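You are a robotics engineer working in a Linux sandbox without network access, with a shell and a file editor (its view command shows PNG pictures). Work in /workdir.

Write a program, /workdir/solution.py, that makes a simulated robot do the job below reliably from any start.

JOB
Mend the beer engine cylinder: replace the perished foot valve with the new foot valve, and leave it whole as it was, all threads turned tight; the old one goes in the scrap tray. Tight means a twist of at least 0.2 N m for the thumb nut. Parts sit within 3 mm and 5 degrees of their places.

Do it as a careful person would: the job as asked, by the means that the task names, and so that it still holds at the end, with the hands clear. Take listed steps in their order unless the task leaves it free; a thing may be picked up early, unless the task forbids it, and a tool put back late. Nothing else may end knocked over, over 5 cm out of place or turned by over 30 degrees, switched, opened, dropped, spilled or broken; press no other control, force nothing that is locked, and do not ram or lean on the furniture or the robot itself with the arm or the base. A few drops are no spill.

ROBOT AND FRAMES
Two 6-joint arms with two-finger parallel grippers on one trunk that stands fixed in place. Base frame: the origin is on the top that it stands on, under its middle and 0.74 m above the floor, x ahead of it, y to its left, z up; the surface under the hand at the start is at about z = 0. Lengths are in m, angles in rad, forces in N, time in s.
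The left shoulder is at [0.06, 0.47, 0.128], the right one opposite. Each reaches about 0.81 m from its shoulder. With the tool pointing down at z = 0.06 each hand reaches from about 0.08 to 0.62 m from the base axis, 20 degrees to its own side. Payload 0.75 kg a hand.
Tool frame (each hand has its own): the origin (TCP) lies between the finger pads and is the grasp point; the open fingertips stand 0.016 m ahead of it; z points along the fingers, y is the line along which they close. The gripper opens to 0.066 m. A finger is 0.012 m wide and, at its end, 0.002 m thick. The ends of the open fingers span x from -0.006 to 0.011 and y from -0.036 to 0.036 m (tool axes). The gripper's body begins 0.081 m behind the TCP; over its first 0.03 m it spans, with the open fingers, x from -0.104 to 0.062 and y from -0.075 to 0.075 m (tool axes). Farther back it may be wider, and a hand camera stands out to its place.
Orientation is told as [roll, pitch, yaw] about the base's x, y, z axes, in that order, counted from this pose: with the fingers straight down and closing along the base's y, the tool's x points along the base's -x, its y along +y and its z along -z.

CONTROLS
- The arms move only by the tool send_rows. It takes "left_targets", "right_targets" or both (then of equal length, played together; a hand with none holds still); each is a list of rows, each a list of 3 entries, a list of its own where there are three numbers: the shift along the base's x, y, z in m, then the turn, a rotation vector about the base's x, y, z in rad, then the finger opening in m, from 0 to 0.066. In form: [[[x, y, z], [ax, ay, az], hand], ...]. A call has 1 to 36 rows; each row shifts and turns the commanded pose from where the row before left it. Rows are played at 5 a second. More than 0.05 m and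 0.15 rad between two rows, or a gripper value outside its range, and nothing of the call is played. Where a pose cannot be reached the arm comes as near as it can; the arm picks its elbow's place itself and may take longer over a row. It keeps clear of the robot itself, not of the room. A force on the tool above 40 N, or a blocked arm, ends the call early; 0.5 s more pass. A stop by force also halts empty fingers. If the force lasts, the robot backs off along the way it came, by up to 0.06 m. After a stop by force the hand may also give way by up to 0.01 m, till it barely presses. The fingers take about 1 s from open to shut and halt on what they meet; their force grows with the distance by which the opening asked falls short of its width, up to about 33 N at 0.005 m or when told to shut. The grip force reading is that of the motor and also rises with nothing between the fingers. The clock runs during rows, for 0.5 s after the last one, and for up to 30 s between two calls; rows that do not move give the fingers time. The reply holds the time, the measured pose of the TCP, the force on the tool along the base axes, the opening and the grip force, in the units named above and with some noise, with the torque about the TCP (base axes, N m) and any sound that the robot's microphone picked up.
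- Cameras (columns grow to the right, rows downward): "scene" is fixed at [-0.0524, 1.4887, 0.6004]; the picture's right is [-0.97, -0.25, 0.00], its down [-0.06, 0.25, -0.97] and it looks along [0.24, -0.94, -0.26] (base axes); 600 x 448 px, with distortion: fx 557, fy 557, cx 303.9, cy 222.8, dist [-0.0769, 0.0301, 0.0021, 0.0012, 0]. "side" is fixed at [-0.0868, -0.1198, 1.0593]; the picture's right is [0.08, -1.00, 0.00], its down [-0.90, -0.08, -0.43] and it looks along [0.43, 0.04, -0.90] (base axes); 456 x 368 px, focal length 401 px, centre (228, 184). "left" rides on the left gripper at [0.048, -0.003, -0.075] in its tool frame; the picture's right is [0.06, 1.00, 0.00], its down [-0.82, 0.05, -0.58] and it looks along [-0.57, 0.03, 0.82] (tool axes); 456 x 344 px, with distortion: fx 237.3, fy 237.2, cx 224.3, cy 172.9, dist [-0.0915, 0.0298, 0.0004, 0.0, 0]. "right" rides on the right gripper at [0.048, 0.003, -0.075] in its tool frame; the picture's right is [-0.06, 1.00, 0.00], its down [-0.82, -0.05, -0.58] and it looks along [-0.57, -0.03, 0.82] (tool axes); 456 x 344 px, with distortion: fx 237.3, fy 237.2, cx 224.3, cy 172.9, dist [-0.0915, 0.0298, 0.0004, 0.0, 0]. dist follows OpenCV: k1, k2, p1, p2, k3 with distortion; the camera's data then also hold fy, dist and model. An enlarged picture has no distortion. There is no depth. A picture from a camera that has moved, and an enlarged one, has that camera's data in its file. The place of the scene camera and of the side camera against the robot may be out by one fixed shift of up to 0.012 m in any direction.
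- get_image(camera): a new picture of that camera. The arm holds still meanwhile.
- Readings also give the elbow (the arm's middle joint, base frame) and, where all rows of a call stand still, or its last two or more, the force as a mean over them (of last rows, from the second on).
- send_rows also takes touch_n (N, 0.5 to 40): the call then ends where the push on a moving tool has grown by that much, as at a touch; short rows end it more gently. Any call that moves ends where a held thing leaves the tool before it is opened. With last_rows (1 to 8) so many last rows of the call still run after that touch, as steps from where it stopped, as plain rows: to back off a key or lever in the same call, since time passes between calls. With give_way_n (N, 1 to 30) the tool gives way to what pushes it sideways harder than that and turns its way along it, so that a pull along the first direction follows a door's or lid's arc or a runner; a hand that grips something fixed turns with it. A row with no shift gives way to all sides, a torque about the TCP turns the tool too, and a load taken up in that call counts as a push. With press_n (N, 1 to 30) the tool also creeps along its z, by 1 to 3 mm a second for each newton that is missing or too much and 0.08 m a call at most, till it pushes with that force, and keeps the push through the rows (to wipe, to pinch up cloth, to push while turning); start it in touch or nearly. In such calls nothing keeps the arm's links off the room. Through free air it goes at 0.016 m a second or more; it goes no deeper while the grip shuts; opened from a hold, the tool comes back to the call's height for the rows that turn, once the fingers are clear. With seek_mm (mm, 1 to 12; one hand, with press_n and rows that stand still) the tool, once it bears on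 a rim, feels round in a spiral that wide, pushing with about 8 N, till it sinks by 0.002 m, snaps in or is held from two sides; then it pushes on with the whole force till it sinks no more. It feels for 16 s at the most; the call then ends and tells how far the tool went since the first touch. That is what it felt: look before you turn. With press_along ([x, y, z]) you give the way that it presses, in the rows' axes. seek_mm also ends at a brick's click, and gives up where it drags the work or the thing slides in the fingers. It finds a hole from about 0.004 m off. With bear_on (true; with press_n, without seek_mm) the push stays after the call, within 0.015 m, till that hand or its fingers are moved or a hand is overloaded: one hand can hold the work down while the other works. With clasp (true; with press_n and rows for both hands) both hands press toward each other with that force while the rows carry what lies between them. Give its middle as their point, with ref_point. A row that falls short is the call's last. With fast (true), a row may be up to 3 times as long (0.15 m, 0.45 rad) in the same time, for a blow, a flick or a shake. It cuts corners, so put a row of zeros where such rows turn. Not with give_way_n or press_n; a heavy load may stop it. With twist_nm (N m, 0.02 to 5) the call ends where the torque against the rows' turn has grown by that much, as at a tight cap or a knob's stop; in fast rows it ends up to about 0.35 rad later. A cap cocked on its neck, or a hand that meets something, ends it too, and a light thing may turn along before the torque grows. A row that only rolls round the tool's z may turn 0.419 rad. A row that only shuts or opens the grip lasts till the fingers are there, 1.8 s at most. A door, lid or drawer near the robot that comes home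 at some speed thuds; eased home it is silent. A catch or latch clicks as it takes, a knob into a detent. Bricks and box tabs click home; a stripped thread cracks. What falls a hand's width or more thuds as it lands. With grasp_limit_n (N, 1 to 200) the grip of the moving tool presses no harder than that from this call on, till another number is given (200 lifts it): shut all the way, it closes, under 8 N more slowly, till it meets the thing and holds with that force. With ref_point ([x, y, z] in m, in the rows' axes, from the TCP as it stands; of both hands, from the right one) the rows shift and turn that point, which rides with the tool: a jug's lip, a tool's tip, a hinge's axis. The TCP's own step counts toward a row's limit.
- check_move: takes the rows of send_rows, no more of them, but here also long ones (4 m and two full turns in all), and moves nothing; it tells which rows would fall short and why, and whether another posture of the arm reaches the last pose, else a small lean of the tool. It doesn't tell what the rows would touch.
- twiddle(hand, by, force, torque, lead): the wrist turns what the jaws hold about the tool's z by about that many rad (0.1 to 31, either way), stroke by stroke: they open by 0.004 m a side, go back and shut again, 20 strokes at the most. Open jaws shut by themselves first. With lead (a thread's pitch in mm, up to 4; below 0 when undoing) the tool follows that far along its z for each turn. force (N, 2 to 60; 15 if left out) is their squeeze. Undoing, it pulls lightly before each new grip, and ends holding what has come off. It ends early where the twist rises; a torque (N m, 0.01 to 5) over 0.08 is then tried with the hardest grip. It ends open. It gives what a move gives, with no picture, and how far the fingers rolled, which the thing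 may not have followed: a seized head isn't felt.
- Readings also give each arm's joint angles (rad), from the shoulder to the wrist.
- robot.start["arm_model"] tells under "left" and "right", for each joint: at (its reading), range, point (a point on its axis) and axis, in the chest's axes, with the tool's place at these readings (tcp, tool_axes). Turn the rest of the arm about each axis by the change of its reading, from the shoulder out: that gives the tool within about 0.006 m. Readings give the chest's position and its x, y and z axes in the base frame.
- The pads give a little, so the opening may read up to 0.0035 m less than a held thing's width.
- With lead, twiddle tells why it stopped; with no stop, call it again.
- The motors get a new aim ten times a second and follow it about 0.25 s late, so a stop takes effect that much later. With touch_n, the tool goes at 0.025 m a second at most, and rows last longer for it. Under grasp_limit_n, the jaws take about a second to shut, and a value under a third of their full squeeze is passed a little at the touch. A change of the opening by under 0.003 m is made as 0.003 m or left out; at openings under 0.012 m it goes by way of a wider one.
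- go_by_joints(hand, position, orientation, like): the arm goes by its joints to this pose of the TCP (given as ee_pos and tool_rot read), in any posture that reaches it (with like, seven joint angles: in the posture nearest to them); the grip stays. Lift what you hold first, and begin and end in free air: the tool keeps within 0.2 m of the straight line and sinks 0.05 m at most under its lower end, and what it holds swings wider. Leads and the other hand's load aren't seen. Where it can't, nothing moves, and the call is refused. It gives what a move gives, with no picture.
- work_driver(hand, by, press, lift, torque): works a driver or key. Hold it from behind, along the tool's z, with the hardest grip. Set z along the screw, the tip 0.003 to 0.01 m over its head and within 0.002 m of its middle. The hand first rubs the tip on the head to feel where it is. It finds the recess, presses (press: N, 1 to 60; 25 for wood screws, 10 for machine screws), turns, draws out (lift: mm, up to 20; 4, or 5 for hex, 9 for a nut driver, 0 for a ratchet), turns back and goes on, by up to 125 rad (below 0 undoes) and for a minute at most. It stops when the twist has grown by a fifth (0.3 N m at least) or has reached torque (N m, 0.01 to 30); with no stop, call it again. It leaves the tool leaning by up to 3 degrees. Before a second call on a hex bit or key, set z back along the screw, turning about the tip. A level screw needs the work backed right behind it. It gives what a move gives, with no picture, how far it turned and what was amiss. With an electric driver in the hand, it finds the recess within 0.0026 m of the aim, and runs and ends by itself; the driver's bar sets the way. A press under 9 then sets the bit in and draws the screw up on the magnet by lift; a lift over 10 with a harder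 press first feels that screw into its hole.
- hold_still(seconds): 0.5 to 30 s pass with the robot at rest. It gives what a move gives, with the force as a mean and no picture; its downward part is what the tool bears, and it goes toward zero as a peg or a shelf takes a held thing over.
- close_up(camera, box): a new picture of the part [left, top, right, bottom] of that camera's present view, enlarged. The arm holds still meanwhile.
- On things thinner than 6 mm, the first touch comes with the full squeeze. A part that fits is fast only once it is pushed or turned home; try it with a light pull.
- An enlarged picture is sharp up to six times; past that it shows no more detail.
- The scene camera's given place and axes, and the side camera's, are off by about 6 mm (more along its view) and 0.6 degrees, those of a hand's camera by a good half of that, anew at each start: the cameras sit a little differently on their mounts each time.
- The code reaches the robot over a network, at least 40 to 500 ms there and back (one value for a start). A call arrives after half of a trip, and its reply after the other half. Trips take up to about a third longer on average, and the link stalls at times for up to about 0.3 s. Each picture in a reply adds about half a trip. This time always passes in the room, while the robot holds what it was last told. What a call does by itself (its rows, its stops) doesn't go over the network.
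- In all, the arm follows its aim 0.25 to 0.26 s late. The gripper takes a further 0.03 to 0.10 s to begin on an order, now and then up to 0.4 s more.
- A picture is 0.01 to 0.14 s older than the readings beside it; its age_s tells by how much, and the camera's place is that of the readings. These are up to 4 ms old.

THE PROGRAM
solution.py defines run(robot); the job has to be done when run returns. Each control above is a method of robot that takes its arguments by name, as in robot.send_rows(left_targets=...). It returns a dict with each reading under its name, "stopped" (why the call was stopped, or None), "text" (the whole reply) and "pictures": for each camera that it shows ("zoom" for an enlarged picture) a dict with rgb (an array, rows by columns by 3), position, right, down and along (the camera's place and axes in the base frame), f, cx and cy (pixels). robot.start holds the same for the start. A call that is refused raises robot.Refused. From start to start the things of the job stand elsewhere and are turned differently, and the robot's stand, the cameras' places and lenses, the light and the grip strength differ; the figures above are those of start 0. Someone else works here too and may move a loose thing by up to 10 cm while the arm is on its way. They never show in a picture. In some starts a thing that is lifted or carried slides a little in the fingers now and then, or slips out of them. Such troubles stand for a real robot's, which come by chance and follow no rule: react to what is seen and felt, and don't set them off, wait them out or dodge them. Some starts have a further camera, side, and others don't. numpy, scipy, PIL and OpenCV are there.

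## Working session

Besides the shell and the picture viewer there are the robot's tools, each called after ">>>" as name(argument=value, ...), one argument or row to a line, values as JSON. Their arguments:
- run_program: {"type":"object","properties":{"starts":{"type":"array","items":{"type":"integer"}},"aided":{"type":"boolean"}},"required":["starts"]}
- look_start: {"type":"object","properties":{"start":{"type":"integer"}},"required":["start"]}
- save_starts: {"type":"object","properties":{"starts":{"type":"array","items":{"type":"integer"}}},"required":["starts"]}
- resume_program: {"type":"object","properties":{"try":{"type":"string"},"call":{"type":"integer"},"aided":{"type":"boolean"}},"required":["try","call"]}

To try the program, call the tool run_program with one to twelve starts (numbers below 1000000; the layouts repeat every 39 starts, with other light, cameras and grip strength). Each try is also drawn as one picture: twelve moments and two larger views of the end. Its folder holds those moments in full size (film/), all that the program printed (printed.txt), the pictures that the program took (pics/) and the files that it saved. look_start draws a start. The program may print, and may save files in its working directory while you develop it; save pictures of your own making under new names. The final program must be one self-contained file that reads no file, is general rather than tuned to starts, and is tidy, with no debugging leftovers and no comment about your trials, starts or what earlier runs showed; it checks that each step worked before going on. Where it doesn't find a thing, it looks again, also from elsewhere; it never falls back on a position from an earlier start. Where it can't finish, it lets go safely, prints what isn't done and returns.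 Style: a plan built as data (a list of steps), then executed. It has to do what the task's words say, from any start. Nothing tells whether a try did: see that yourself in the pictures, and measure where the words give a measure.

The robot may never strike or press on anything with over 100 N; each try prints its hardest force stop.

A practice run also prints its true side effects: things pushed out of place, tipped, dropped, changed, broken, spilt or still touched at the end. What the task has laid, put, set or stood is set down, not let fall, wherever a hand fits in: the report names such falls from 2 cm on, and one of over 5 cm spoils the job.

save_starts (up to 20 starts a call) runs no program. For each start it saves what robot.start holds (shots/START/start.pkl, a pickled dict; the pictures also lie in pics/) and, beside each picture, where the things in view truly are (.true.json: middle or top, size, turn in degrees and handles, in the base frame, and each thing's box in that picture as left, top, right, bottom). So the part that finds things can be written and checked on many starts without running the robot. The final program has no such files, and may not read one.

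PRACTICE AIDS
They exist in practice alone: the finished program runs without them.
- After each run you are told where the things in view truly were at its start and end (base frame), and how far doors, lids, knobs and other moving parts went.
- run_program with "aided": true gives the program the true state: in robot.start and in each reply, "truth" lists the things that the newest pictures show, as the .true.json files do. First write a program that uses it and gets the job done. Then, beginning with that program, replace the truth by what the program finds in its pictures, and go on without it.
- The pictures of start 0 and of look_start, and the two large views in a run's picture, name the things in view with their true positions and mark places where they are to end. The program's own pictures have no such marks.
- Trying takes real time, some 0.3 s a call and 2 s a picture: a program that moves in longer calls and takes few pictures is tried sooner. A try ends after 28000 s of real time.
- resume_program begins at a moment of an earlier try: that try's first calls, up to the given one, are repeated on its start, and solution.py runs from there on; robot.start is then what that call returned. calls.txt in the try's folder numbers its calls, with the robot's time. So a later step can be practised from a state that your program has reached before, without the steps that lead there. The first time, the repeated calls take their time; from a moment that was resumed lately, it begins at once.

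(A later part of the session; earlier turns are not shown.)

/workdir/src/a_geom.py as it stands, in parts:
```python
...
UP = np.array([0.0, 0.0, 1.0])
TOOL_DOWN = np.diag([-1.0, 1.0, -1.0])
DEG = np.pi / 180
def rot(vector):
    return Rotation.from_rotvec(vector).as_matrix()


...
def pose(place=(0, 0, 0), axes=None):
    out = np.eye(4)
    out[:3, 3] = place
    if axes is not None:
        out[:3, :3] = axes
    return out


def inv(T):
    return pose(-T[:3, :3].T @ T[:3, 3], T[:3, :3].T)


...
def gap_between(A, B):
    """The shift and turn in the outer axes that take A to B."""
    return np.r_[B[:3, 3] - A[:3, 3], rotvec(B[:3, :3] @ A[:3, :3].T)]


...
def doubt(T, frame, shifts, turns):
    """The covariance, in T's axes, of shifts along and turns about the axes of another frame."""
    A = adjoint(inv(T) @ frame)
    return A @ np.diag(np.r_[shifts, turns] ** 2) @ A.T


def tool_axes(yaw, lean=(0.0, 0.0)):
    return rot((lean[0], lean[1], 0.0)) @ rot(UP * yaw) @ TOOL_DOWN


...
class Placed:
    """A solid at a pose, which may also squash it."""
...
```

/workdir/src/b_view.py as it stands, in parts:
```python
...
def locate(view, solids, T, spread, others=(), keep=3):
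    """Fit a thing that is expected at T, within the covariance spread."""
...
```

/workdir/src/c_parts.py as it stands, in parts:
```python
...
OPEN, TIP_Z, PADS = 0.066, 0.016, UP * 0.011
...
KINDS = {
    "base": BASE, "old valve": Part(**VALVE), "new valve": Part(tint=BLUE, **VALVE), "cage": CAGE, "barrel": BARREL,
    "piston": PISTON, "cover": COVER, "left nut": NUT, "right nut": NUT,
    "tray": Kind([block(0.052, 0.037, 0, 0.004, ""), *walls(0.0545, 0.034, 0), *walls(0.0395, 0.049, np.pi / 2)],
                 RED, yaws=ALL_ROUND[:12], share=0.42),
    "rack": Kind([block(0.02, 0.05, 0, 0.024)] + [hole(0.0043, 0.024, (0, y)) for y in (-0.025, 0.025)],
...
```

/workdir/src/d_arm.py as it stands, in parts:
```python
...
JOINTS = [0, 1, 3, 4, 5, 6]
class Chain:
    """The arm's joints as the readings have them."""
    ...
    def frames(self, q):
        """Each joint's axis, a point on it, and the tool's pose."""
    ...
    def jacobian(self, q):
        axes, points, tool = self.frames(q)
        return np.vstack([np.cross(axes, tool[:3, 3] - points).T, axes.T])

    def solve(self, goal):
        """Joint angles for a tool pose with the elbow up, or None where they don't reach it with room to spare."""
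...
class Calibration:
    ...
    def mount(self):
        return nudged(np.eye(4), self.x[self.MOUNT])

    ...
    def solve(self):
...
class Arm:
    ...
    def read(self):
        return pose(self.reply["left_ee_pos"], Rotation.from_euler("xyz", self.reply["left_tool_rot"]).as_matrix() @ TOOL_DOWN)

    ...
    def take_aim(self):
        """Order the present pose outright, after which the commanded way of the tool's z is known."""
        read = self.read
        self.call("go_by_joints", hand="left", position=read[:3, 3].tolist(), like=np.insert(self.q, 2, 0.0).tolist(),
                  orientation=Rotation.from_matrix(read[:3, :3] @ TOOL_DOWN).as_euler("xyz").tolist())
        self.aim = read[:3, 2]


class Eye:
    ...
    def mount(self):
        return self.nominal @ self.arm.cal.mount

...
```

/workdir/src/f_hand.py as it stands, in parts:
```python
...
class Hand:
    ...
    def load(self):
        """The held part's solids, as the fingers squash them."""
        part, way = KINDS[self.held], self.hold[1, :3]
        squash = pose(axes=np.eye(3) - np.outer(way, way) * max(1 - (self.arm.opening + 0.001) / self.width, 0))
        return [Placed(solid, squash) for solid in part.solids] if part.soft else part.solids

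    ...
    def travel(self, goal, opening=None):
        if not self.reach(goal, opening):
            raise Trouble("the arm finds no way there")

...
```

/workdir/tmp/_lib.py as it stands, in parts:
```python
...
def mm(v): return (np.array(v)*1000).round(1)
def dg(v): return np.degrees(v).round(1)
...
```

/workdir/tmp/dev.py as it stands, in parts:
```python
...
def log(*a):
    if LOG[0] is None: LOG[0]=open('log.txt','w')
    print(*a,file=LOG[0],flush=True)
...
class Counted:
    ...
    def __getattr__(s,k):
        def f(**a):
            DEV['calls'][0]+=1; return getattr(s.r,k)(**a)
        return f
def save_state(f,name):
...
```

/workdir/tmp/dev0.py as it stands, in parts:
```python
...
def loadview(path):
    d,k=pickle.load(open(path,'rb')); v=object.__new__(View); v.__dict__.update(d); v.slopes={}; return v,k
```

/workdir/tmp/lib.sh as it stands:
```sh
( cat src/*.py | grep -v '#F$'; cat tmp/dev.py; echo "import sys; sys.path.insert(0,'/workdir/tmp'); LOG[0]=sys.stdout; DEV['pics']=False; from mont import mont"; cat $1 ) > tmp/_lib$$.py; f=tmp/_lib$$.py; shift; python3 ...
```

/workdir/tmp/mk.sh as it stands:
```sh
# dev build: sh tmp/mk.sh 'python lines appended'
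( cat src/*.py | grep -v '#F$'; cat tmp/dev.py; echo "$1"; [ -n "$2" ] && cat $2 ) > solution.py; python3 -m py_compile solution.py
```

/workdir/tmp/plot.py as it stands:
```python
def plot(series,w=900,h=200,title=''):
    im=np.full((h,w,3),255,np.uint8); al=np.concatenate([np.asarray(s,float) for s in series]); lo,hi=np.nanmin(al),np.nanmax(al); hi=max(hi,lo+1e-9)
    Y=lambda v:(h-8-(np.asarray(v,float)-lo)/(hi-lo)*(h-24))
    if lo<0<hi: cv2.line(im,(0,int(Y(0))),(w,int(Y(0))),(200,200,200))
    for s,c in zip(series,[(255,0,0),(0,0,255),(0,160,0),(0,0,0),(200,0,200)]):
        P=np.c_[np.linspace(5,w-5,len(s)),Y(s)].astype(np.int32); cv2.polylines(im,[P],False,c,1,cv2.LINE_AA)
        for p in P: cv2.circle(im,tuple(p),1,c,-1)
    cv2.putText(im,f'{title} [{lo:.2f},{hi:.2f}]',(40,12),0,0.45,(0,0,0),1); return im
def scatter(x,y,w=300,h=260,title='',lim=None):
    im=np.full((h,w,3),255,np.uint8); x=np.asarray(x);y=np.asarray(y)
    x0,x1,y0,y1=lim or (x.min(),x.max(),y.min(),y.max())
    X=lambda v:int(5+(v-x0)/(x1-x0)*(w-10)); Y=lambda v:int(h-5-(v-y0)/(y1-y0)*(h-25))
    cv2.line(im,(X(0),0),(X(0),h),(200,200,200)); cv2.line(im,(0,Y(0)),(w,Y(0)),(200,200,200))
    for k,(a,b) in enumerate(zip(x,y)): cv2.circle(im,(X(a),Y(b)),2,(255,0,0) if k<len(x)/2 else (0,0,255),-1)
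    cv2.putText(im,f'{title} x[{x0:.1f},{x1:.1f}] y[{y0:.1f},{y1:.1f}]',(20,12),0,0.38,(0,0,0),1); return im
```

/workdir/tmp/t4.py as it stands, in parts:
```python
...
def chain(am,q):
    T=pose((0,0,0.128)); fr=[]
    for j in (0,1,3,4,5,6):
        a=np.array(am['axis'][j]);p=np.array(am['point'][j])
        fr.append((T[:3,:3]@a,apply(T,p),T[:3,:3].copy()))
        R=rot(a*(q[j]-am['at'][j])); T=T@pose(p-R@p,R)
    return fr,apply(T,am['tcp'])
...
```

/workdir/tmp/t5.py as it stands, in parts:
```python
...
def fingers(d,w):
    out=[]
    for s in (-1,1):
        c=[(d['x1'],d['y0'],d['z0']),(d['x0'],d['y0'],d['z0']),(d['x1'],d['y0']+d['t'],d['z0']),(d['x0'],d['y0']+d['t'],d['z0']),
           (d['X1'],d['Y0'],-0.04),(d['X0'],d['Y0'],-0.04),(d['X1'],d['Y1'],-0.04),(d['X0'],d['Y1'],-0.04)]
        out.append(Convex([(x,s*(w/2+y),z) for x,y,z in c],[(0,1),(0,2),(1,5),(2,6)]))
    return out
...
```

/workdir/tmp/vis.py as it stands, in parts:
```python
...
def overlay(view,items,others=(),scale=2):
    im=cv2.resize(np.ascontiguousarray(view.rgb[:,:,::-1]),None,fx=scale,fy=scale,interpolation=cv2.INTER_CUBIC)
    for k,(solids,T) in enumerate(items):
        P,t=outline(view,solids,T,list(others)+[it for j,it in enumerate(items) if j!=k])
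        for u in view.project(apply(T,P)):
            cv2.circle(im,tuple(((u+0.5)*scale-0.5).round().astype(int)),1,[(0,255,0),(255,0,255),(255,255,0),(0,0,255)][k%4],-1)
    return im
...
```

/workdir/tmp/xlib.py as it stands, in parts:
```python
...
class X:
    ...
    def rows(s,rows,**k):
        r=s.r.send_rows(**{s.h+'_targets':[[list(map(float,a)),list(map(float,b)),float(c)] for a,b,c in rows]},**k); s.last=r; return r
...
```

View /workdir/tmp/m.png

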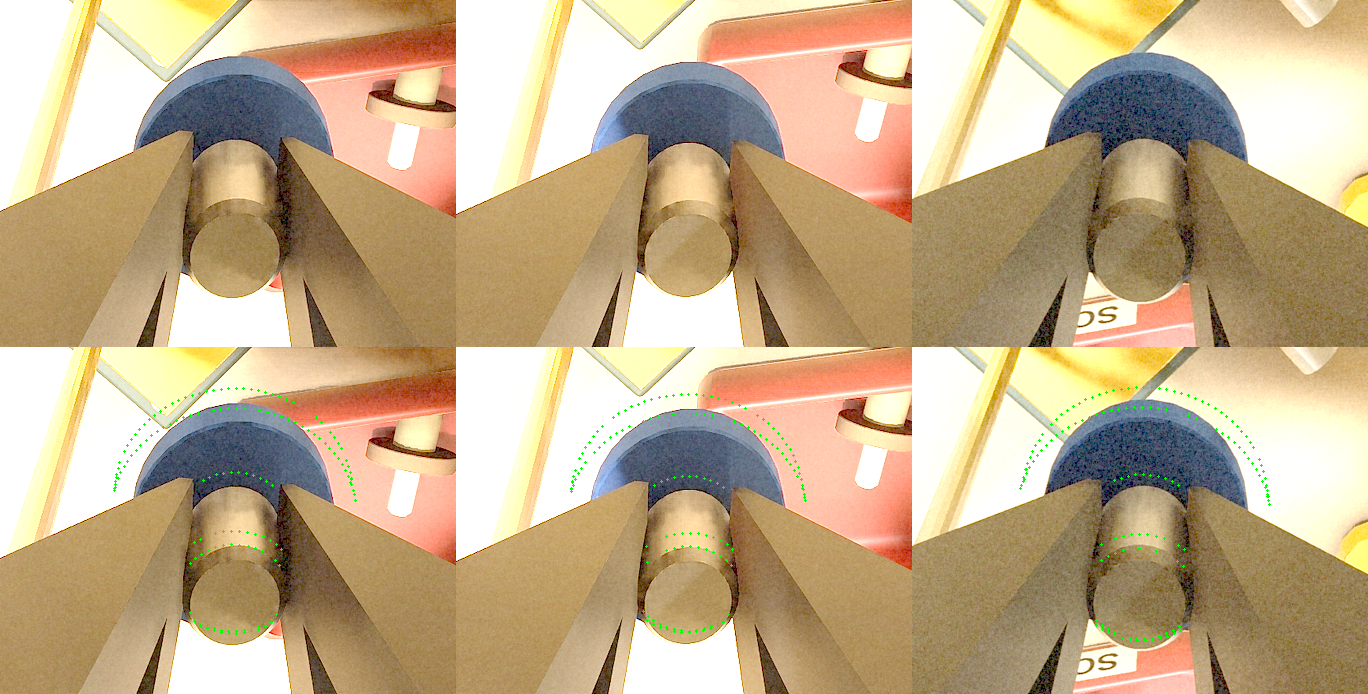

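```bash
cd /workdir && cat > tmp/t22.py <<'E'
ims=[]
for p in sys.argv[1:]:
    v,k=loadview(p); g=((v.rgb/255.)**0.45*1.3).clip(0,1)*255
    v.rgb=g.astype(np.uint8); part=KINDS[k['held']]; mount=k['mount']
    others=[(fingers(k['opening'],0.0007),inv(mount))]
    hold=part.hold if k['opening']<0.012 else k['hold']; way=hold[1,:3]; res=[]
    for sy in (0.76,0.8,0.84,0.88,0.92,1.0):
      for sx in (0.84,0.92,1.0,1.06,1.12):
        for sz in (sx,1.0):
          ax=np.cross(way,UP); M=np.outer(way,way)*sy+np.outer(ax,ax)*sx+np.outer(UP,UP)*sz
          S=pose(UP*0.017)@pose(axes=M)@pose(-UP*0.017); solids=[Placed(s,S) for s in part.solids]
          spread=doubt(hold,pose(PADS),(0.002,0.001,0.004),np.array([0.6,0.6,1])*DEG)
          f=locate(v,solids,inv(mount)@hold,spread,others,2); st=gap_between(hold,mount@f.T)
          res.append((f.share,sy,sx,sz,mm(st[:3]),dg(st[3:]),solids,f.T))
    res.sort(key=lambda r:-r[0]); print(p,mm(k['opening']))
    for r in res[:5]: print('  ',round(r[0],3),*r[1:6])
    ims.append(overlay(v,[res[0][6:]],others))
cv2.imwrite('tmp/m.png',np.vstack([np.hstack(ims[:3]),np.hstack(ims[3:])]))
E
time sh tmp/lib.sh tmp/t22.py runs/027_start0/077*.pkl runs/027_start0/081*.pkl runs/027_start1/069*.pkl runs/027_start1/066*.pkl runs/027_start1/023*.pkl runs/027_start1/027*.pkl
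```

```text
runs/027_start0/077_held.pkl 9.5
   0.606 0.84 1.0 1.0 [-1.5 -0.2 -0.8] [ 0.6 -0.5  0.8]
   0.606 0.84 1.0 1.0 [-1.5 -0.2 -0.8] [ 0.6 -0.5  0.8]
   0.599 0.88 1.06 1.0 [-3.5  0.2  2.9] [ 0.1 -0.1  0.7]
   0.583 0.88 1.06 1.06 [-4.3  0.1  4.6] [ 0.5 -0.6  0.3]
   0.571 0.92 1.12 1.0 [-5.5  0.5  6.5] [-0.1  0.3  0.9]
runs/027_start0/081_held.pkl 9.5
   0.63 0.84 1.0 1.0 [-1.5  0.1 -0.8] [ 0.  -0.5  0.8]
   0.63 0.84 1.0 1.0 [-1.5  0.1 -0.8] [ 0.  -0.5  0.8]
   0.625 0.88 1.06 1.0 [-3.3  0.1  3. ] [0.3 0.4 0.9]
   0.617 0.88 1.06 1.06 [-4.2  0.3  4.1] [ 0.1 -1.   0.1]
   0.591 0.8 0.92 0.92 [ 1.9 -0.1 -7. ] [-0.   0.1  0.1]
runs/027_start1/069_held.pkl 9.2
   0.655 0.84 1.0 1.0 [-1.5  0.2 -0.1] [-0.3 -0.7  0. ]
   0.655 0.84 1.0 1.0 [-1.5  0.2 -0.1] [-0.3 -0.7  0. ]
   0.598 0.88 1.06 1.0 [-3.3  0.1  3.4] [-0.1  0.   0.1]
   0.549 0.84 1.06 1.0 [-2.5  0.1  2.2] [-0.2  0.2  0.2]
   0.541 0.8 0.92 1.0 [ 0.8  0.2 -3.9] [-0.3 -0.7  0.2]
runs/027_start1/066_held.pkl 9.7
   0.6 0.88 1.06 1.0 [-4.9  0.7  1.7] [-1.2 -1.7  1.9]
   0.599 0.84 1.0 1.0 [-3.1  0.7 -2. ] [-1.2 -2.4  1.8]
   0.599 0.84 1.0 1.0 [-3.1  0.7 -2. ] [-1.2 -2.4  1.8]
   0.525 0.92 1.12 1.0 [-6.6  0.9  3.3] [-1.4 -2.3  0.8]
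   0.511 0.92 1.06 1.06 [-6.   1.   3.4] [-1.5 -2.6  1.1]
runs/027_start1/023_held.pkl 21.7
   0.514 0.8 0.92 0.92 [ 0.1  0.1 -1.6] [ 0.1  1.3 -0.5]
   0.51 0.84 1.06 1.0 [-1.6  0.1  1.7] [ 0.2 -0.1 -0.5]
   0.507 0.84 1.12 1.0 [-1.7  0.1  2. ] [ 0.3 -0.6 -0.4]
   0.507 0.84 1.0 1.0 [-1.4  0.1  1.4] [ 0.1  0.3 -0.5]
   0.507 0.84 1.0 1.0 [-1.4  0.1  1.4] [ 0.1  0.3 -0.5]
runs/027_start1/027_held.pkl 21.7
   0.745 0.76 0.92 1.0 [ 3.1  0.1 -7.3] [-0.4  0.3  0.4]
   0.687 0.84 1.0 1.0 [-0.6  0.  -0.5] [-0.4  0.6  0.4]
   0.687 0.84 1.0 1.0 [-0.6  0.  -0.5] [-0.4  0.6  0.4]
   0.679 0.88 1.06 1.06 [-3.3 -0.   4.4] [-0.4  0.6  0.6]
   0.622 0.76 0.92 0.92 [ 3.3 -0.  -7.6] [-0.2  0.5  0.6]
real	0m52.489s
user	0m52.277s
sys	0m2.800s
```

View /workdir/tmp/m.png

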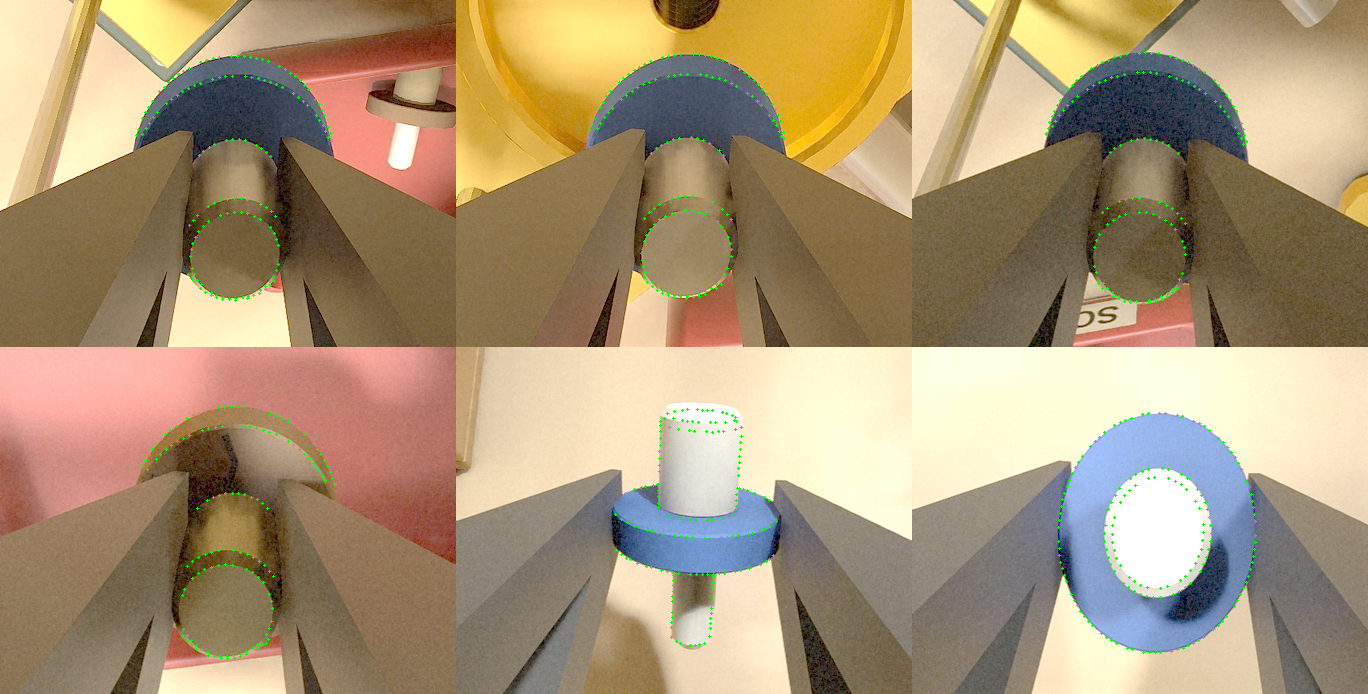

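```bash
cd /workdir && python3 - <<'E'
p='tmp/dev.py'; s=open(p).read()
s=s.replace("""            DEV['calls'][0]+=1; return getattr(s.r,k)(**a)
""","""            DEV['calls'][0]+=1; r=getattr(s.r,k)(**a)
            if 'truth' in r: DEV['truth']=r['truth']
            if DEV['pics'] and 'left_ee_pos' in r:
                with open('trace.pkl','ab') as h: pickle.dump((DEV['calls'][0],k,a,{x:y for x,y in r.items() if x.startswith('left') or x in('time','stopped')},[x.name for x in traceback.extract_stack()][-7:-2]),h)
                for line in r['text'].splitlines():
                    if 'sound' in line or 'heard' in line: log('   SOUND',line)
            return r
""")
open(p,'w').write(s)
E
cat > tmp/e14.py <<'E'
def exp(f):
    a=f.arm; rng=np.random.default_rng(1)
    for place in ((0.0,0.0,0.26),(-0.1,-0.15,0.06)):
        T=pose(place,tool_axes(-90*DEG)); f.hand.travel(T); a.take_aim(); pos=np.zeros(6)
        for k in range(70):
            J=a.chain.jacobian(a.q)
            if k%5==0: way=np.sign(rng.normal(size=6)-pos*25)
            dq=way*rng.uniform(0,1,6)*rng.choice([0.004,0.008,0.02]); pos+=dq; n=rng.choice([1,1,3])
            a.rows([J@dq/n]*n)
            if k%10==9: a.rows([np.zeros(6)]*2)
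    return True
HOOKS[1]=exp
E
sh tmp/mk.sh 'LAST=99' tmp/e14.py; rm -rf runs/00* runs/01*/pics runs/02[0-5]*/pics
```

```text
(no output)
```

>>> run_program(
  starts=[1,2,3,4],
)

```text
start 1: the program ran to its end; ended at 211 s after 191 calls; force stops 0; side effects: none; picture: runs/028_start1/film.png
truly, at the start (base frame, m): foot valve middle [0.344, 0.364, 0.014], turned 38.0 degrees; valve cage middle [0.225, 0.242, 0.047], turned -88.0 degrees; steel barrel middle [0.225, 0.242, 0.097], turned -88.0 degrees; piston middle [0.225, 0.242, 0.136], turned -88.0 degrees; top cover middle [0.225, 0.242, 0.165], turned -88.0 degrees; thumb nut middle [0.223, 0.292, 0.172], turned -88.0 degrees; thumb nut middle [0.227, 0.192, 0.172], turned -88.0 degrees; scrap tray top [0.36, 0.081, 0.004], turned -119.0 degrees; tasting glass middle [0.307, -0.561, 0.035], turned 92.0 degrees; tasting glass middle [0.219, -0.564, 0.035], turned 92.0 degrees; tasting glass middle [0.395, -0.557, 0.035], turned 92.0 degrees; red miniature middle [0.398, -0.642, 0.053], turned -88.0 degrees; blue miniature middle [0.4, -0.708, 0.053], turned -88.0 degrees; leaflet middle [0.537, 0.202, 0.133], turned -88.0 degrees; leaflet middle [0.565, -0.264, 0.133], turned -88.0 degrees; green miniature middle [0.403, -0.774, 0.053], turned -88.0 degrees
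truly, at the end (base frame, m): foot valve middle [0.344, 0.364, 0.014], turned 38.0 degrees; valve cage middle [0.225, 0.242, 0.047], turned -88.0 degrees; steel barrel middle [0.225, 0.242, 0.097], turned -88.0 degrees; piston middle [0.225, 0.242, 0.136], turned -88.0 degrees; top cover middle [0.225, 0.242, 0.165], turned -88.0 degrees; thumb nut middle [0.223, 0.292, 0.172], turned -88.0 degrees; thumb nut middle [0.227, 0.192, 0.172], turned -88.0 degrees; scrap tray top [0.36, 0.081, 0.004], turned -119.0 degrees; sealing ring middle [0.256, -0.099, 0.033], turned 92.0 degrees; scrap tray middle [0.36, 0.081, 0.013], turned -119.0 degrees; measure badge middle [0.314, -0.099, 0.022], turned -88.0 degrees; coil spring middle [0.259, -0.157, 0.037], turned 92.0 degrees; valve spindle middle [0.317, -0.155, 0.043], turned 92.0 degrees; tasting glass middle [0.307, -0.561, 0.035], turned 92.0 degrees; tasting glass middle [0.219, -0.564, 0.035], turned 92.0 degrees; tasting glass middle [0.395, -0.557, 0.035], turned 92.0 degrees

start 2: the program ran to its end; ended at 274 s after 208 calls; force stops 0; side effects: scrap tray is still touched; picture: runs/028_start2/film.png
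truly, at the start (base frame, m): foot valve middle [0.392, 0.24, 0.017], turned -17.0 degrees; valve cage middle [0.284, 0.203, 0.047], turned -87.0 degrees; steel barrel middle [0.284, 0.203, 0.097], turned -87.0 degrees; piston middle [0.284, 0.203, 0.136], turned -87.0 degrees; top cover middle [0.284, 0.203, 0.165], turned -87.0 degrees; thumb nut middle [0.282, 0.253, 0.172], turned -87.0 degrees; thumb nut middle [0.286, 0.153, 0.172], turned -87.0 degrees; scrap tray top [0.207, 0.06, 0.004], turned 148.0 degrees; tasting glass middle [0.279, -0.603, 0.035], turned 93.0 degrees; tasting glass middle [0.367, -0.599, 0.035], turned 93.0 degrees; tasting glass middle [0.455, -0.595, 0.035], turned 93.0 degrees; leaflet middle [0.556, 0.182, 0.133], turned -88.0 degrees; red miniature middle [0.458, -0.68, 0.053], turned -87.0 degrees; coil spring middle [0.318, -0.196, 0.037], turned 93.0 degrees; valve spindle middle [0.376, -0.193, 0.043], turned 93.0 degrees; scrap tray middle [0.207, 0.06, 0.013], turned 148.0 degrees
truly, at the end (base frame, m): foot valve middle [0.392, 0.24, 0.017], turned -17.0 degrees; valve cage middle [0.284, 0.203, 0.047], turned -87.0 degrees; steel barrel middle [0.284, 0.203, 0.097], turned -87.0 degrees; piston middle [0.284, 0.203, 0.136], turned -87.0 degrees; top cover middle [0.284, 0.203, 0.165], turned -87.0 degrees; thumb nut middle [0.282, 0.253, 0.172], turned -87.0 degrees; thumb nut middle [0.286, 0.153, 0.172], turned -87.0 degrees; scrap tray top [0.21, 0.061, 0.004], turned 149.0 degrees; scrap tray middle [0.21, 0.061, 0.013], turned 149.0 degrees; sealing ring middle [0.316, -0.138, 0.033], turned 93.0 degrees; measure badge middle [0.374, -0.137, 0.022], turned -87.0 degrees; coil spring middle [0.318, -0.196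, 0.037], turned 93.0 degrees; valve spindle middle [0.376, -0.193, 0.043], turned 93.0 degrees; tasting glass middle [0.279, -0.603, 0.035], turned 93.0 degrees; tasting glass middle [0.367, -0.599, 0.035], turned 93.0 degrees; tasting glass middle [0.455, -0.595, 0.035], turned 93.0 degrees

start 3: the program ran to its end; ended at 209 s after 192 calls; force stops 0; side effects: none; picture: runs/028_start3/film.png
truly, at the start (base frame, m): foot valve middle [0.226, 0.297, 0.017], turned 22.0 degrees; steel barrel middle [0.295, 0.186, 0.097], turned -84.0 degrees; piston middle [0.295, 0.186, 0.136], turned -84.0 degrees; top cover middle [0.295, 0.186, 0.165], turned -84.0 degrees; thumb nut middle [0.29, 0.236, 0.172], turned -84.0 degrees; thumb nut middle [0.3, 0.136, 0.172], turned -84.0 degrees; scrap tray top [0.375, 0.03, 0.004], turned -129.0 degrees; tasting glass middle [0.342, -0.619, 0.035], turned 96.0 degrees; tasting glass middle [0.43, -0.609, 0.035], turned 96.0 degrees; tasting glass middle [0.517, -0.6, 0.035], turned 96.0 degrees; coil spring middle [0.355, -0.21, 0.037], turned 96.0 degrees; valve spindle middle [0.413, -0.204, 0.043], turned 96.0 degrees; red miniature middle [0.525, -0.684, 0.053], turned -84.0 degrees; leaflet middle [0.591, 0.177, 0.133], turned -87.0 degrees; sealing ring middle [0.349, -0.152, 0.033], turned 96.0 degrees
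truly, at the end (base frame, m): foot valve middle [0.226, 0.297, 0.017], turned 22.0 degrees; valve cage middle [0.295, 0.186, 0.047], turned -84.0 degrees; steel barrel middle [0.295, 0.186, 0.097], turned -84.0 degrees; piston middle [0.295, 0.186, 0.136], turned -84.0 degrees; top cover middle [0.295, 0.186, 0.165], turned -84.0 degrees; thumb nut middle [0.29, 0.236, 0.172], turned -84.0 degrees; thumb nut middle [0.3, 0.136, 0.172], turned -84.0 degrees; scrap tray top [0.375, 0.03, 0.004], turned -129.0 degrees; scrap tray middle [0.375, 0.03, 0.013], turned -129.0 degrees; sealing ring middle [0.349, -0.152, 0.033], turned 96.0 degrees; measure badge middle [0.407, -0.148, 0.022], turned -84.0 degrees; coil spring middle [0.355, -0.21, 0.037], turned 96.0 degrees; valve spindle middle [0.413, -0.204, 0.043], turned 96.0 degrees; tasting glass middle [0.342, -0.619, 0.035], turned 96.0 degrees; tasting glass middle [0.43, -0.609, 0.035], turned 96.0 degrees; tasting glass middle [0.517, -0.6, 0.035], turned 96.0 degrees

start 4: the program ran to its end; ended at 243 s after 212 calls; force stops 0; side effects: scrap tray is still touched; picture: runs/028_start4/film.png
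truly, at the start (base frame, m): foot valve middle [0.332, 0.313, 0.017], turned -177.0 degrees; valve cage middle [0.291, 0.185, 0.047], turned -94.0 degrees; steel barrel middle [0.291, 0.185, 0.097], turned -94.0 degrees; piston middle [0.291, 0.185, 0.136], turned -94.0 degrees; top cover middle [0.291, 0.185, 0.165], turned -94.0 degrees; thumb nut middle [0.294, 0.235, 0.172], turned -94.0 degrees; thumb nut middle [0.288, 0.135, 0.172], turned -94.0 degrees; scrap tray top [0.221, 0.005, 0.004], turned 112.0 degrees; tasting glass middle [0.286, -0.621, 0.035], turned 86.0 degrees; tasting glass middle [0.374, -0.627, 0.035], turned 86.0 degrees; tasting glass middle [0.199, -0.615, 0.035], turned 86.0 degrees; red miniature middle [0.368, -0.712, 0.053], turned -94.0 degrees; leaflet middle [0.575, -0.354, 0.133], turned -94.0 degrees; valve spindle middle [0.34, -0.219, 0.043], turned 86.0 degrees; coil spring middle [0.282, -0.215, 0.037], turned 86.0 degrees; blue miniature middle [0.363, -0.777, 0.053], turned -94.0 degrees
truly, at the end (base frame, m): foot valve middle [0.332, 0.313, 0.017], turned -177.0 degrees; valve cage middle [0.291, 0.185, 0.047], turned -94.0 degrees; steel barrel middle [0.291, 0.185, 0.097], turned -94.0 degrees; top cover middle [0.291, 0.185, 0.165], turned -94.0 degrees; thumb nut middle [0.294, 0.235, 0.172], turned -94.0 degrees; thumb nut middle [0.288, 0.135, 0.172], turned -94.0 degrees; scrap tray top [0.251, 0.01, 0.004], turned 118.0 degrees; scrap tray middle [0.251, 0.01, 0.013], turned 118.0 degrees; sealing ring middle [0.286, -0.157, 0.033], turned 86.0 degrees; measure badge middle [0.343, -0.163, 0.022], turned -94.0 degrees; coil spring middle [0.282, -0.215, 0.037], turned 86.0 degrees; valve spindle middle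 [0.34, -0.219, 0.043], turned 86.0 degrees; tasting glass middle [0.286, -0.621, 0.035], turned 86.0 degrees; tasting glass middle [0.374, -0.627, 0.035], turned 86.0 degrees; tasting glass middle [0.199, -0.615, 0.035], turned 86.0 degrees; red miniature middle [0.368, -0.712, 0.053], turned -94.0 degrees
```

```bash
cd /workdir && cat tmp/plot.py | head -30; cat > tmp/tr.py <<'E'
def trace(run):
    out=[]; h=open(f'runs/{run}/trace.pkl','rb')
    while True:
        try: out.append(pickle.load(h))
        except EOFError: return out
def chain_of(run):
    import glob
    d=pickle.load(open(sorted(glob.glob(f'runs/{run}/S*.state'))[0],'rb'))['start']; return Chain(d['arm_model']['left'],np.array(d['chest position']))
def readof(r): return pose(r["left_ee_pos"], Rotation.from_euler("xyz", r["left_tool_rot"]).as_matrix() @ TOOL_DOWN)
def joints(run):
    ch=chain_of(run); cmd=None; rows=[]
    for n,k,a,r,st in trace(run):
        if k=='go_by_joints': cmd=readof({'left_ee_pos':a['position'],'left_tool_rot':a['orientation']})
        elif k=='send_rows' and cmd is not None:
            for s,t,o in a['left_targets']: cmd=pose(cmd[:3,3]+s,rot(t)@cmd[:3,:3])
            if r['stopped']: cmd=readof(r)
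        if cmd is not None and k in('send_rows','go_by_joints'):
            q=np.array(r['left_joint angles'])[JOINTS]; J=ch.jacobian(q); read=readof(r)
            qq=q+np.linalg.solve(J,gap_between(ch.frames(q)[2],read))
            rows.append((n,len(a.get('left_targets',[])),qq,np.linalg.solve(J,gap_between(read,cmd)),st,r))
    return rows
E
cat tmp/tr.py > tmp/t23.py; cat >> tmp/t23.py <<'E'
ims=[]
for run in sys.argv[1:]:
    R=joints(run)[:78]; Q=np.array([r[2] for r in R]); L=np.array([r[3] for r in R]); N=np.array([r[1] for r in R]); col=[]
    for j in range(5):
        im=np.full((170,330,3),255,np.uint8); dq=np.diff(Q[:,j]); l=L[1:,j]-np.median(L[:,j])
        for g in (-0.01,-0.005,0,0.005,0.01): cv2.line(im,(0,int(85-g*5500)),(330,int(85-g*5500)),(220,220,220)); cv2.line(im,(int(165+g*8000),0),(int(165+g*8000),170),(220,220,220))
        for x,y,n in zip(dq,l,N[1:]): cv2.circle(im,(int(165+x*8000),int(85-y*5500)),2,{1:(0,0,200),2:(0,160,0),3:(200,0,0)}.get(n,(0,0,0)),-1)
        cv2.putText(im,f'{run} j{j} {np.median(L[:,j])*1000:.1f}',(3,12),0,0.4,(0,0,0)); cv2.rectangle(im,(0,0),(329,169),(0,0,0)); col.append(im)
    ims.append(np.vstack(col))
cv2.imwrite('tmp/m.png',np.hstack(ims))
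E
sh tmp/lib.sh tmp/t23.py 028_start1 028_start2 028_start3 028_start4
```

```text
def plot(series,w=900,h=200,title=''):
    im=np.full((h,w,3),255,np.uint8); al=np.concatenate([np.asarray(s,float) for s in series]); lo,hi=np.nanmin(al),np.nanmax(al); hi=max(hi,lo+1e-9)
    Y=lambda v:(h-8-(np.asarray(v,float)-lo)/(hi-lo)*(h-24))
    if lo<0<hi: cv2.line(im,(0,int(Y(0))),(w,int(Y(0))),(200,200,200))
    for s,c in zip(series,[(255,0,0),(0,0,255),(0,160,0),(0,0,0),(200,0,200)]):
        P=np.c_[np.linspace(5,w-5,len(s)),Y(s)].astype(np.int32); cv2.polylines(im,[P],False,c,1,cv2.LINE_AA)
        for p in P: cv2.circle(im,tuple(p),1,c,-1)
    cv2.putText(im,f'{title} [{lo:.2f},{hi:.2f}]',(40,12),0,0.45,(0,0,0),1); return im
def scatter(x,y,w=300,h=260,title='',lim=None):
    im=np.full((h,w,3),255,np.uint8); x=np.asarray(x);y=np.asarray(y)
    x0,x1,y0,y1=lim or (x.min(),x.max(),y.min(),y.max())
    X=lambda v:int(5+(v-x0)/(x1-x0)*(w-10)); Y=lambda v:int(h-5-(v-y0)/(y1-y0)*(h-25))
    cv2.line(im,(X(0),0),(X(0),h),(200,200,200)); cv2.line(im,(0,Y(0)),(w,Y(0)),(200,200,200))
    for k,(a,b) in enumerate(zip(x,y)): cv2.circle(im,(X(a),Y(b)),2,(255,0,0) if k<len(x)/2 else (0,0,255),-1)
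    cv2.putText(im,f'{title} x[{x0:.1f},{x1:.1f}] y[{y0:.1f},{y1:.1f}]',(20,12),0,0.38,(0,0,0),1); return im
```

View /workdir/tmp/m.png

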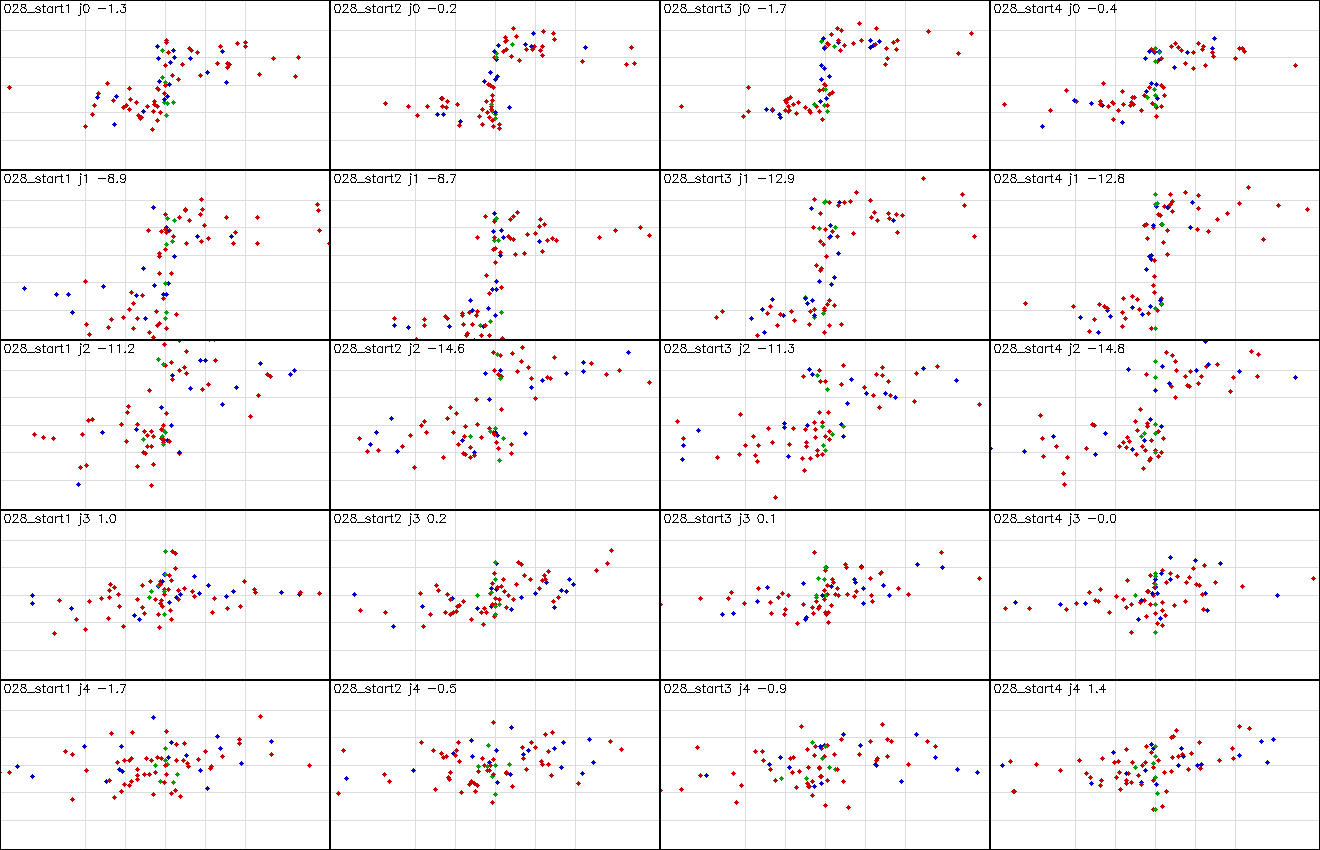

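```bash
cd /workdir && cat tmp/tr.py tmp/plot.py > tmp/t23.py; cat >> tmp/t23.py <<'E'
run=sys.argv[1]; R=joints(run)[:78]; Q=np.array([r[2] for r in R]); L=np.array([r[3] for r in R]); 
Qr=np.array([np.array(r[5]['left_joint angles'])[JOINTS] for r in R])
cv2.imwrite('tmp/m.png',np.vstack([plot([1000*(Q[:,j]-Q[:,j].mean()),1000*(Q[:,j]+L[:,j]-(Q+L)[:,j].mean()),1000*(Qr[:,j]-Qr[:,j].mean())],1200,190,f'j{j}') for j in range(5)]))
print(R[5][5])
E
sh tmp/lib.sh tmp/t23.py 028_start3
```

```text
{'stopped': None, 'time': 67.6, 'left_ee_pos': [0.2912, 0.1844, 0.246], 'left_tool_rot': [0.007, 0.105, -1.504], 'left_ft_force': [1.1, 0.3, 1.5], 'left_wrist_torque': [-0.01, 0.02, -0.08], 'left_opening': 0.035, 'left_grasp_force': 0.1, 'left_joint angles': [0.925, 0.084, 0.0, 1.412, -0.065, 1.73, -0.588], 'left_elbow': [0.1111, 0.403, 0.4221], "left joints allow a turn about the tool's z of": [2.443, -3.491]}
```

View /workdir/tmp/m.png

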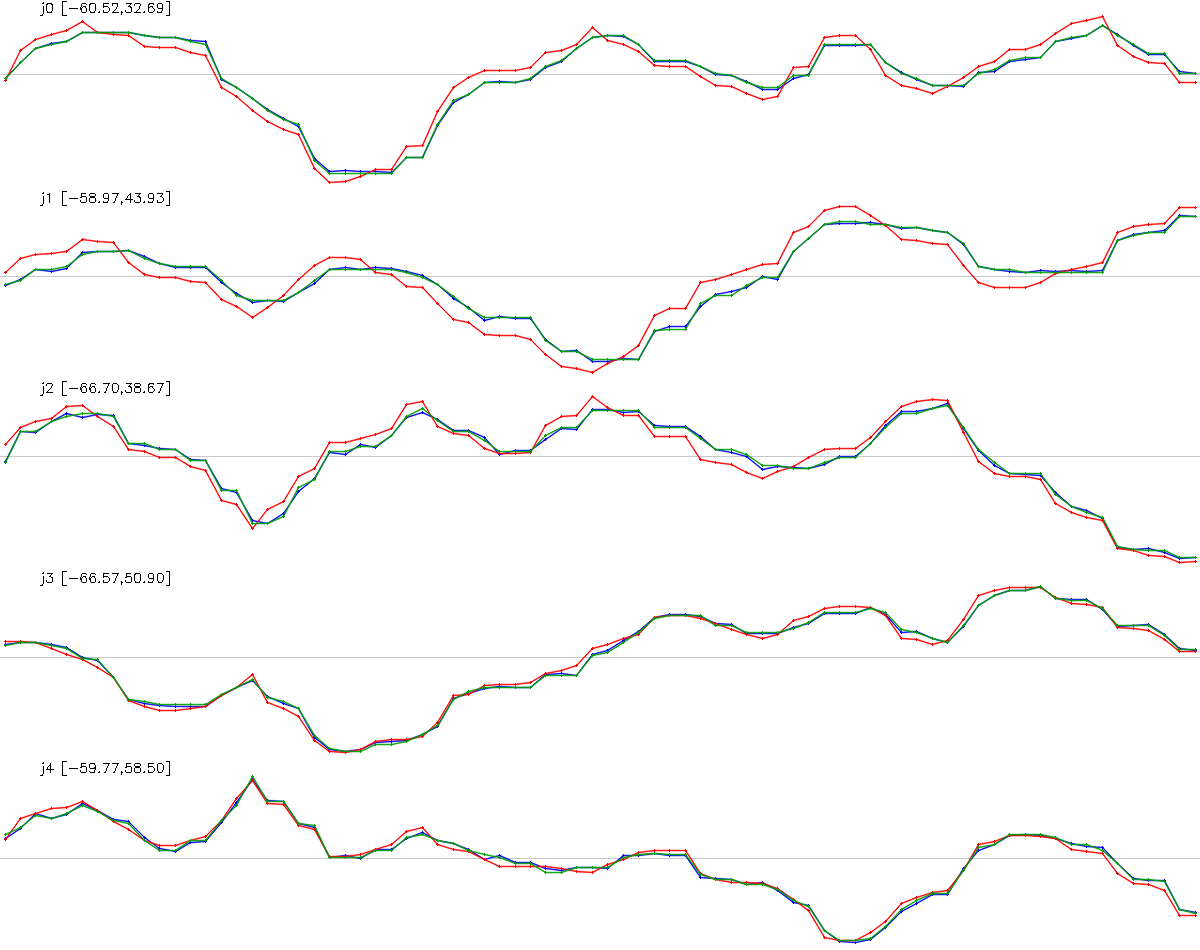

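```bash
cd /workdir && cat tmp/tr.py tmp/plot.py > tmp/t23.py; cat >> tmp/t23.py <<'E'
def playop(C,p,q0):
    out=[]; q=q0
    for c in C: q=np.clip(q,c-p,c+p); out.append(q)
    return np.array(out)
ims=[]
for run in sys.argv[1:]:
    R=joints(run)[:78]; Q=np.array([r[2] for r in R]); L=np.array([r[3] for r in R]); C=Q+L; res=[]; ps=[]
    for j in range(6):
        best=min((np.std((Q[:,j]-playop(C[:,j],p,C[0,j]))[6:]),p) for p in np.arange(0,0.015,0.0002)); ps.append(best)
        e=(Q[:,j]-playop(C[:,j],best[1],C[0,j]))[6:]; res.append(e-e.mean())
    E=np.array(res).T; J=chain_of(run).jacobian(Q.mean(0)); X=E@J.T
    print(run,'play',mm([p[1] for p in ps]),'sd',mm([p[0] for p in ps]),'cart sd',mm(X.std(0)),'step sd',mm(np.diff(X,axis=0).std(0)))
    print(np.corrcoef(E.T).round(1)[:5,:5])
    ims.append(np.vstack([plot([1000*X[:,k] for k in range(3)],600,250,'xyz'),plot([1000*X[:,k] for k in range(3,6)],600,250,'rot')]))
cv2.imwrite('tmp/m.png',np.hstack(ims))
E
sh tmp/lib.sh tmp/t23.py 028_start3 028_start1
```

```text
028_start3 play [5.8 9.  5.6 2.2 2.  5.2] sd [1.4 2.1 2.6 2.  2.5 2.6] cart sd [0.5 0.4 0.7 2.8 2.2 2.8] step sd [0.5 0.5 0.7 3.4 2.5 2.3]
[[ 1.  -0.   0.1 -0.6 -0.1]
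 [-0.   1.  -0.6 -0.2  0.6]
 [ 0.1 -0.6  1.   0.  -0.7]
 [-0.6 -0.2  0.   1.  -0.1]
 [-0.1  0.6 -0.7 -0.1  1. ]]
028_start1 play [4.2 7.  6.6 1.8 1.8 3.8] sd [2.1 2.9 3.3 2.4 2.8 3.5] cart sd [0.6 0.7 0.9 2.9 3.  2.6] step sd [0.6 0.6 0.7 3.5 3.  2.8]
[[ 1.   0.  -0.1 -0.6  0.1]
 [ 0.   1.  -0.6 -0.   0.3]
 [-0.1 -0.6  1.   0.2 -0.5]
 [-0.6 -0.   0.2  1.  -0. ]
 [ 0.1  0.3 -0.5 -0.   1. ]]
```

View /workdir/tmp/m.png

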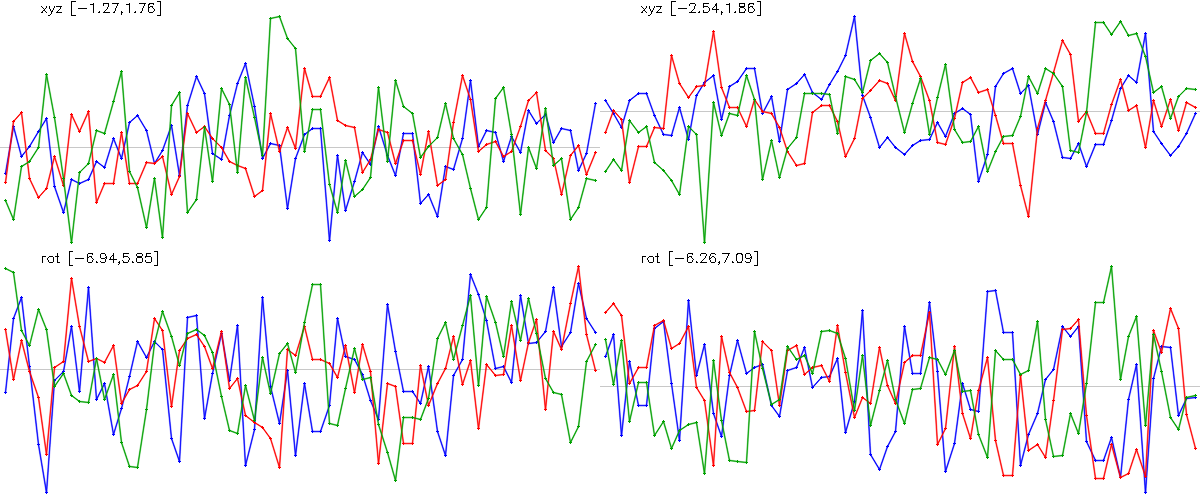

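```bash
cd /workdir && cat tmp/tr.py tmp/plot.py > tmp/t23.py; cat >> tmp/t23.py <<'E'
def playop(C,p,q0):
    out=[]; q=q0
    for c in C: q=np.clip(q,c-p,c+p); out.append(q)
    return np.array(out)
ims=[]
for run in sys.argv[1:]:
    R=joints(run)[:78]; Q=np.array([r[2] for r in R]); L=np.array([r[3] for r in R]); C=Q+L; res=[]; ps=[]
    for j in range(6):
        best=min((np.std((Q[:,j]-playop(C[:,j],p,C[0,j]))[6:]),p) for p in np.arange(0,0.015,0.0002)); ps.append(best)
        e=(Q[:,j]-playop(C[:,j],best[1],C[0,j]))[6:]; res.append(e-e.mean())
    E=np.array(res).T; J=chain_of(run).jacobian(Q.mean(0)); X=E@J.T*1000; CX=(C[6:]-C[6:].mean(0))@J.T*1000
    dC=np.diff(CX,axis=0); dX=np.diff(X,axis=0)
    ims.append(np.hstack([scatter(dC[:,3:].ravel(),dX[:,3:].ravel(),title='dX vs dC rot',lim=(-25,25,-10,10)),scatter(CX[:,3],X[:,3],title='X vs C rx'),scatter(np.linalg.norm(dC[:,:3],axis=1),np.linalg.norm(dX[:,3:],axis=1),title='|drot| vs |dC pos|'),scatter(np.linalg.norm(dC[:,:3],axis=1),np.linalg.norm(dX[:,:3],axis=1),title='|dpos| vs |dC pos|')]))
    Qr=np.array([np.array(r[5]['left_joint angles'])[JOINTS] for r in R]); print('read pose vs joints sd',mm(((Q-Qr)@J.T).std(0)))
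cv2.imwrite('tmp/m.png',np.vstack(ims))
E
sh tmp/lib.sh tmp/t23.py 028_start3 028_start1 028_start2
```

```text
read pose vs joints sd [0.2 0.2 0.3 1.  1.2 1. ]
read pose vs joints sd [0.2 0.2 0.3 1.1 1.1 1.1]
read pose vs joints sd [0.2 0.3 0.3 1.  1.  1.1]
```

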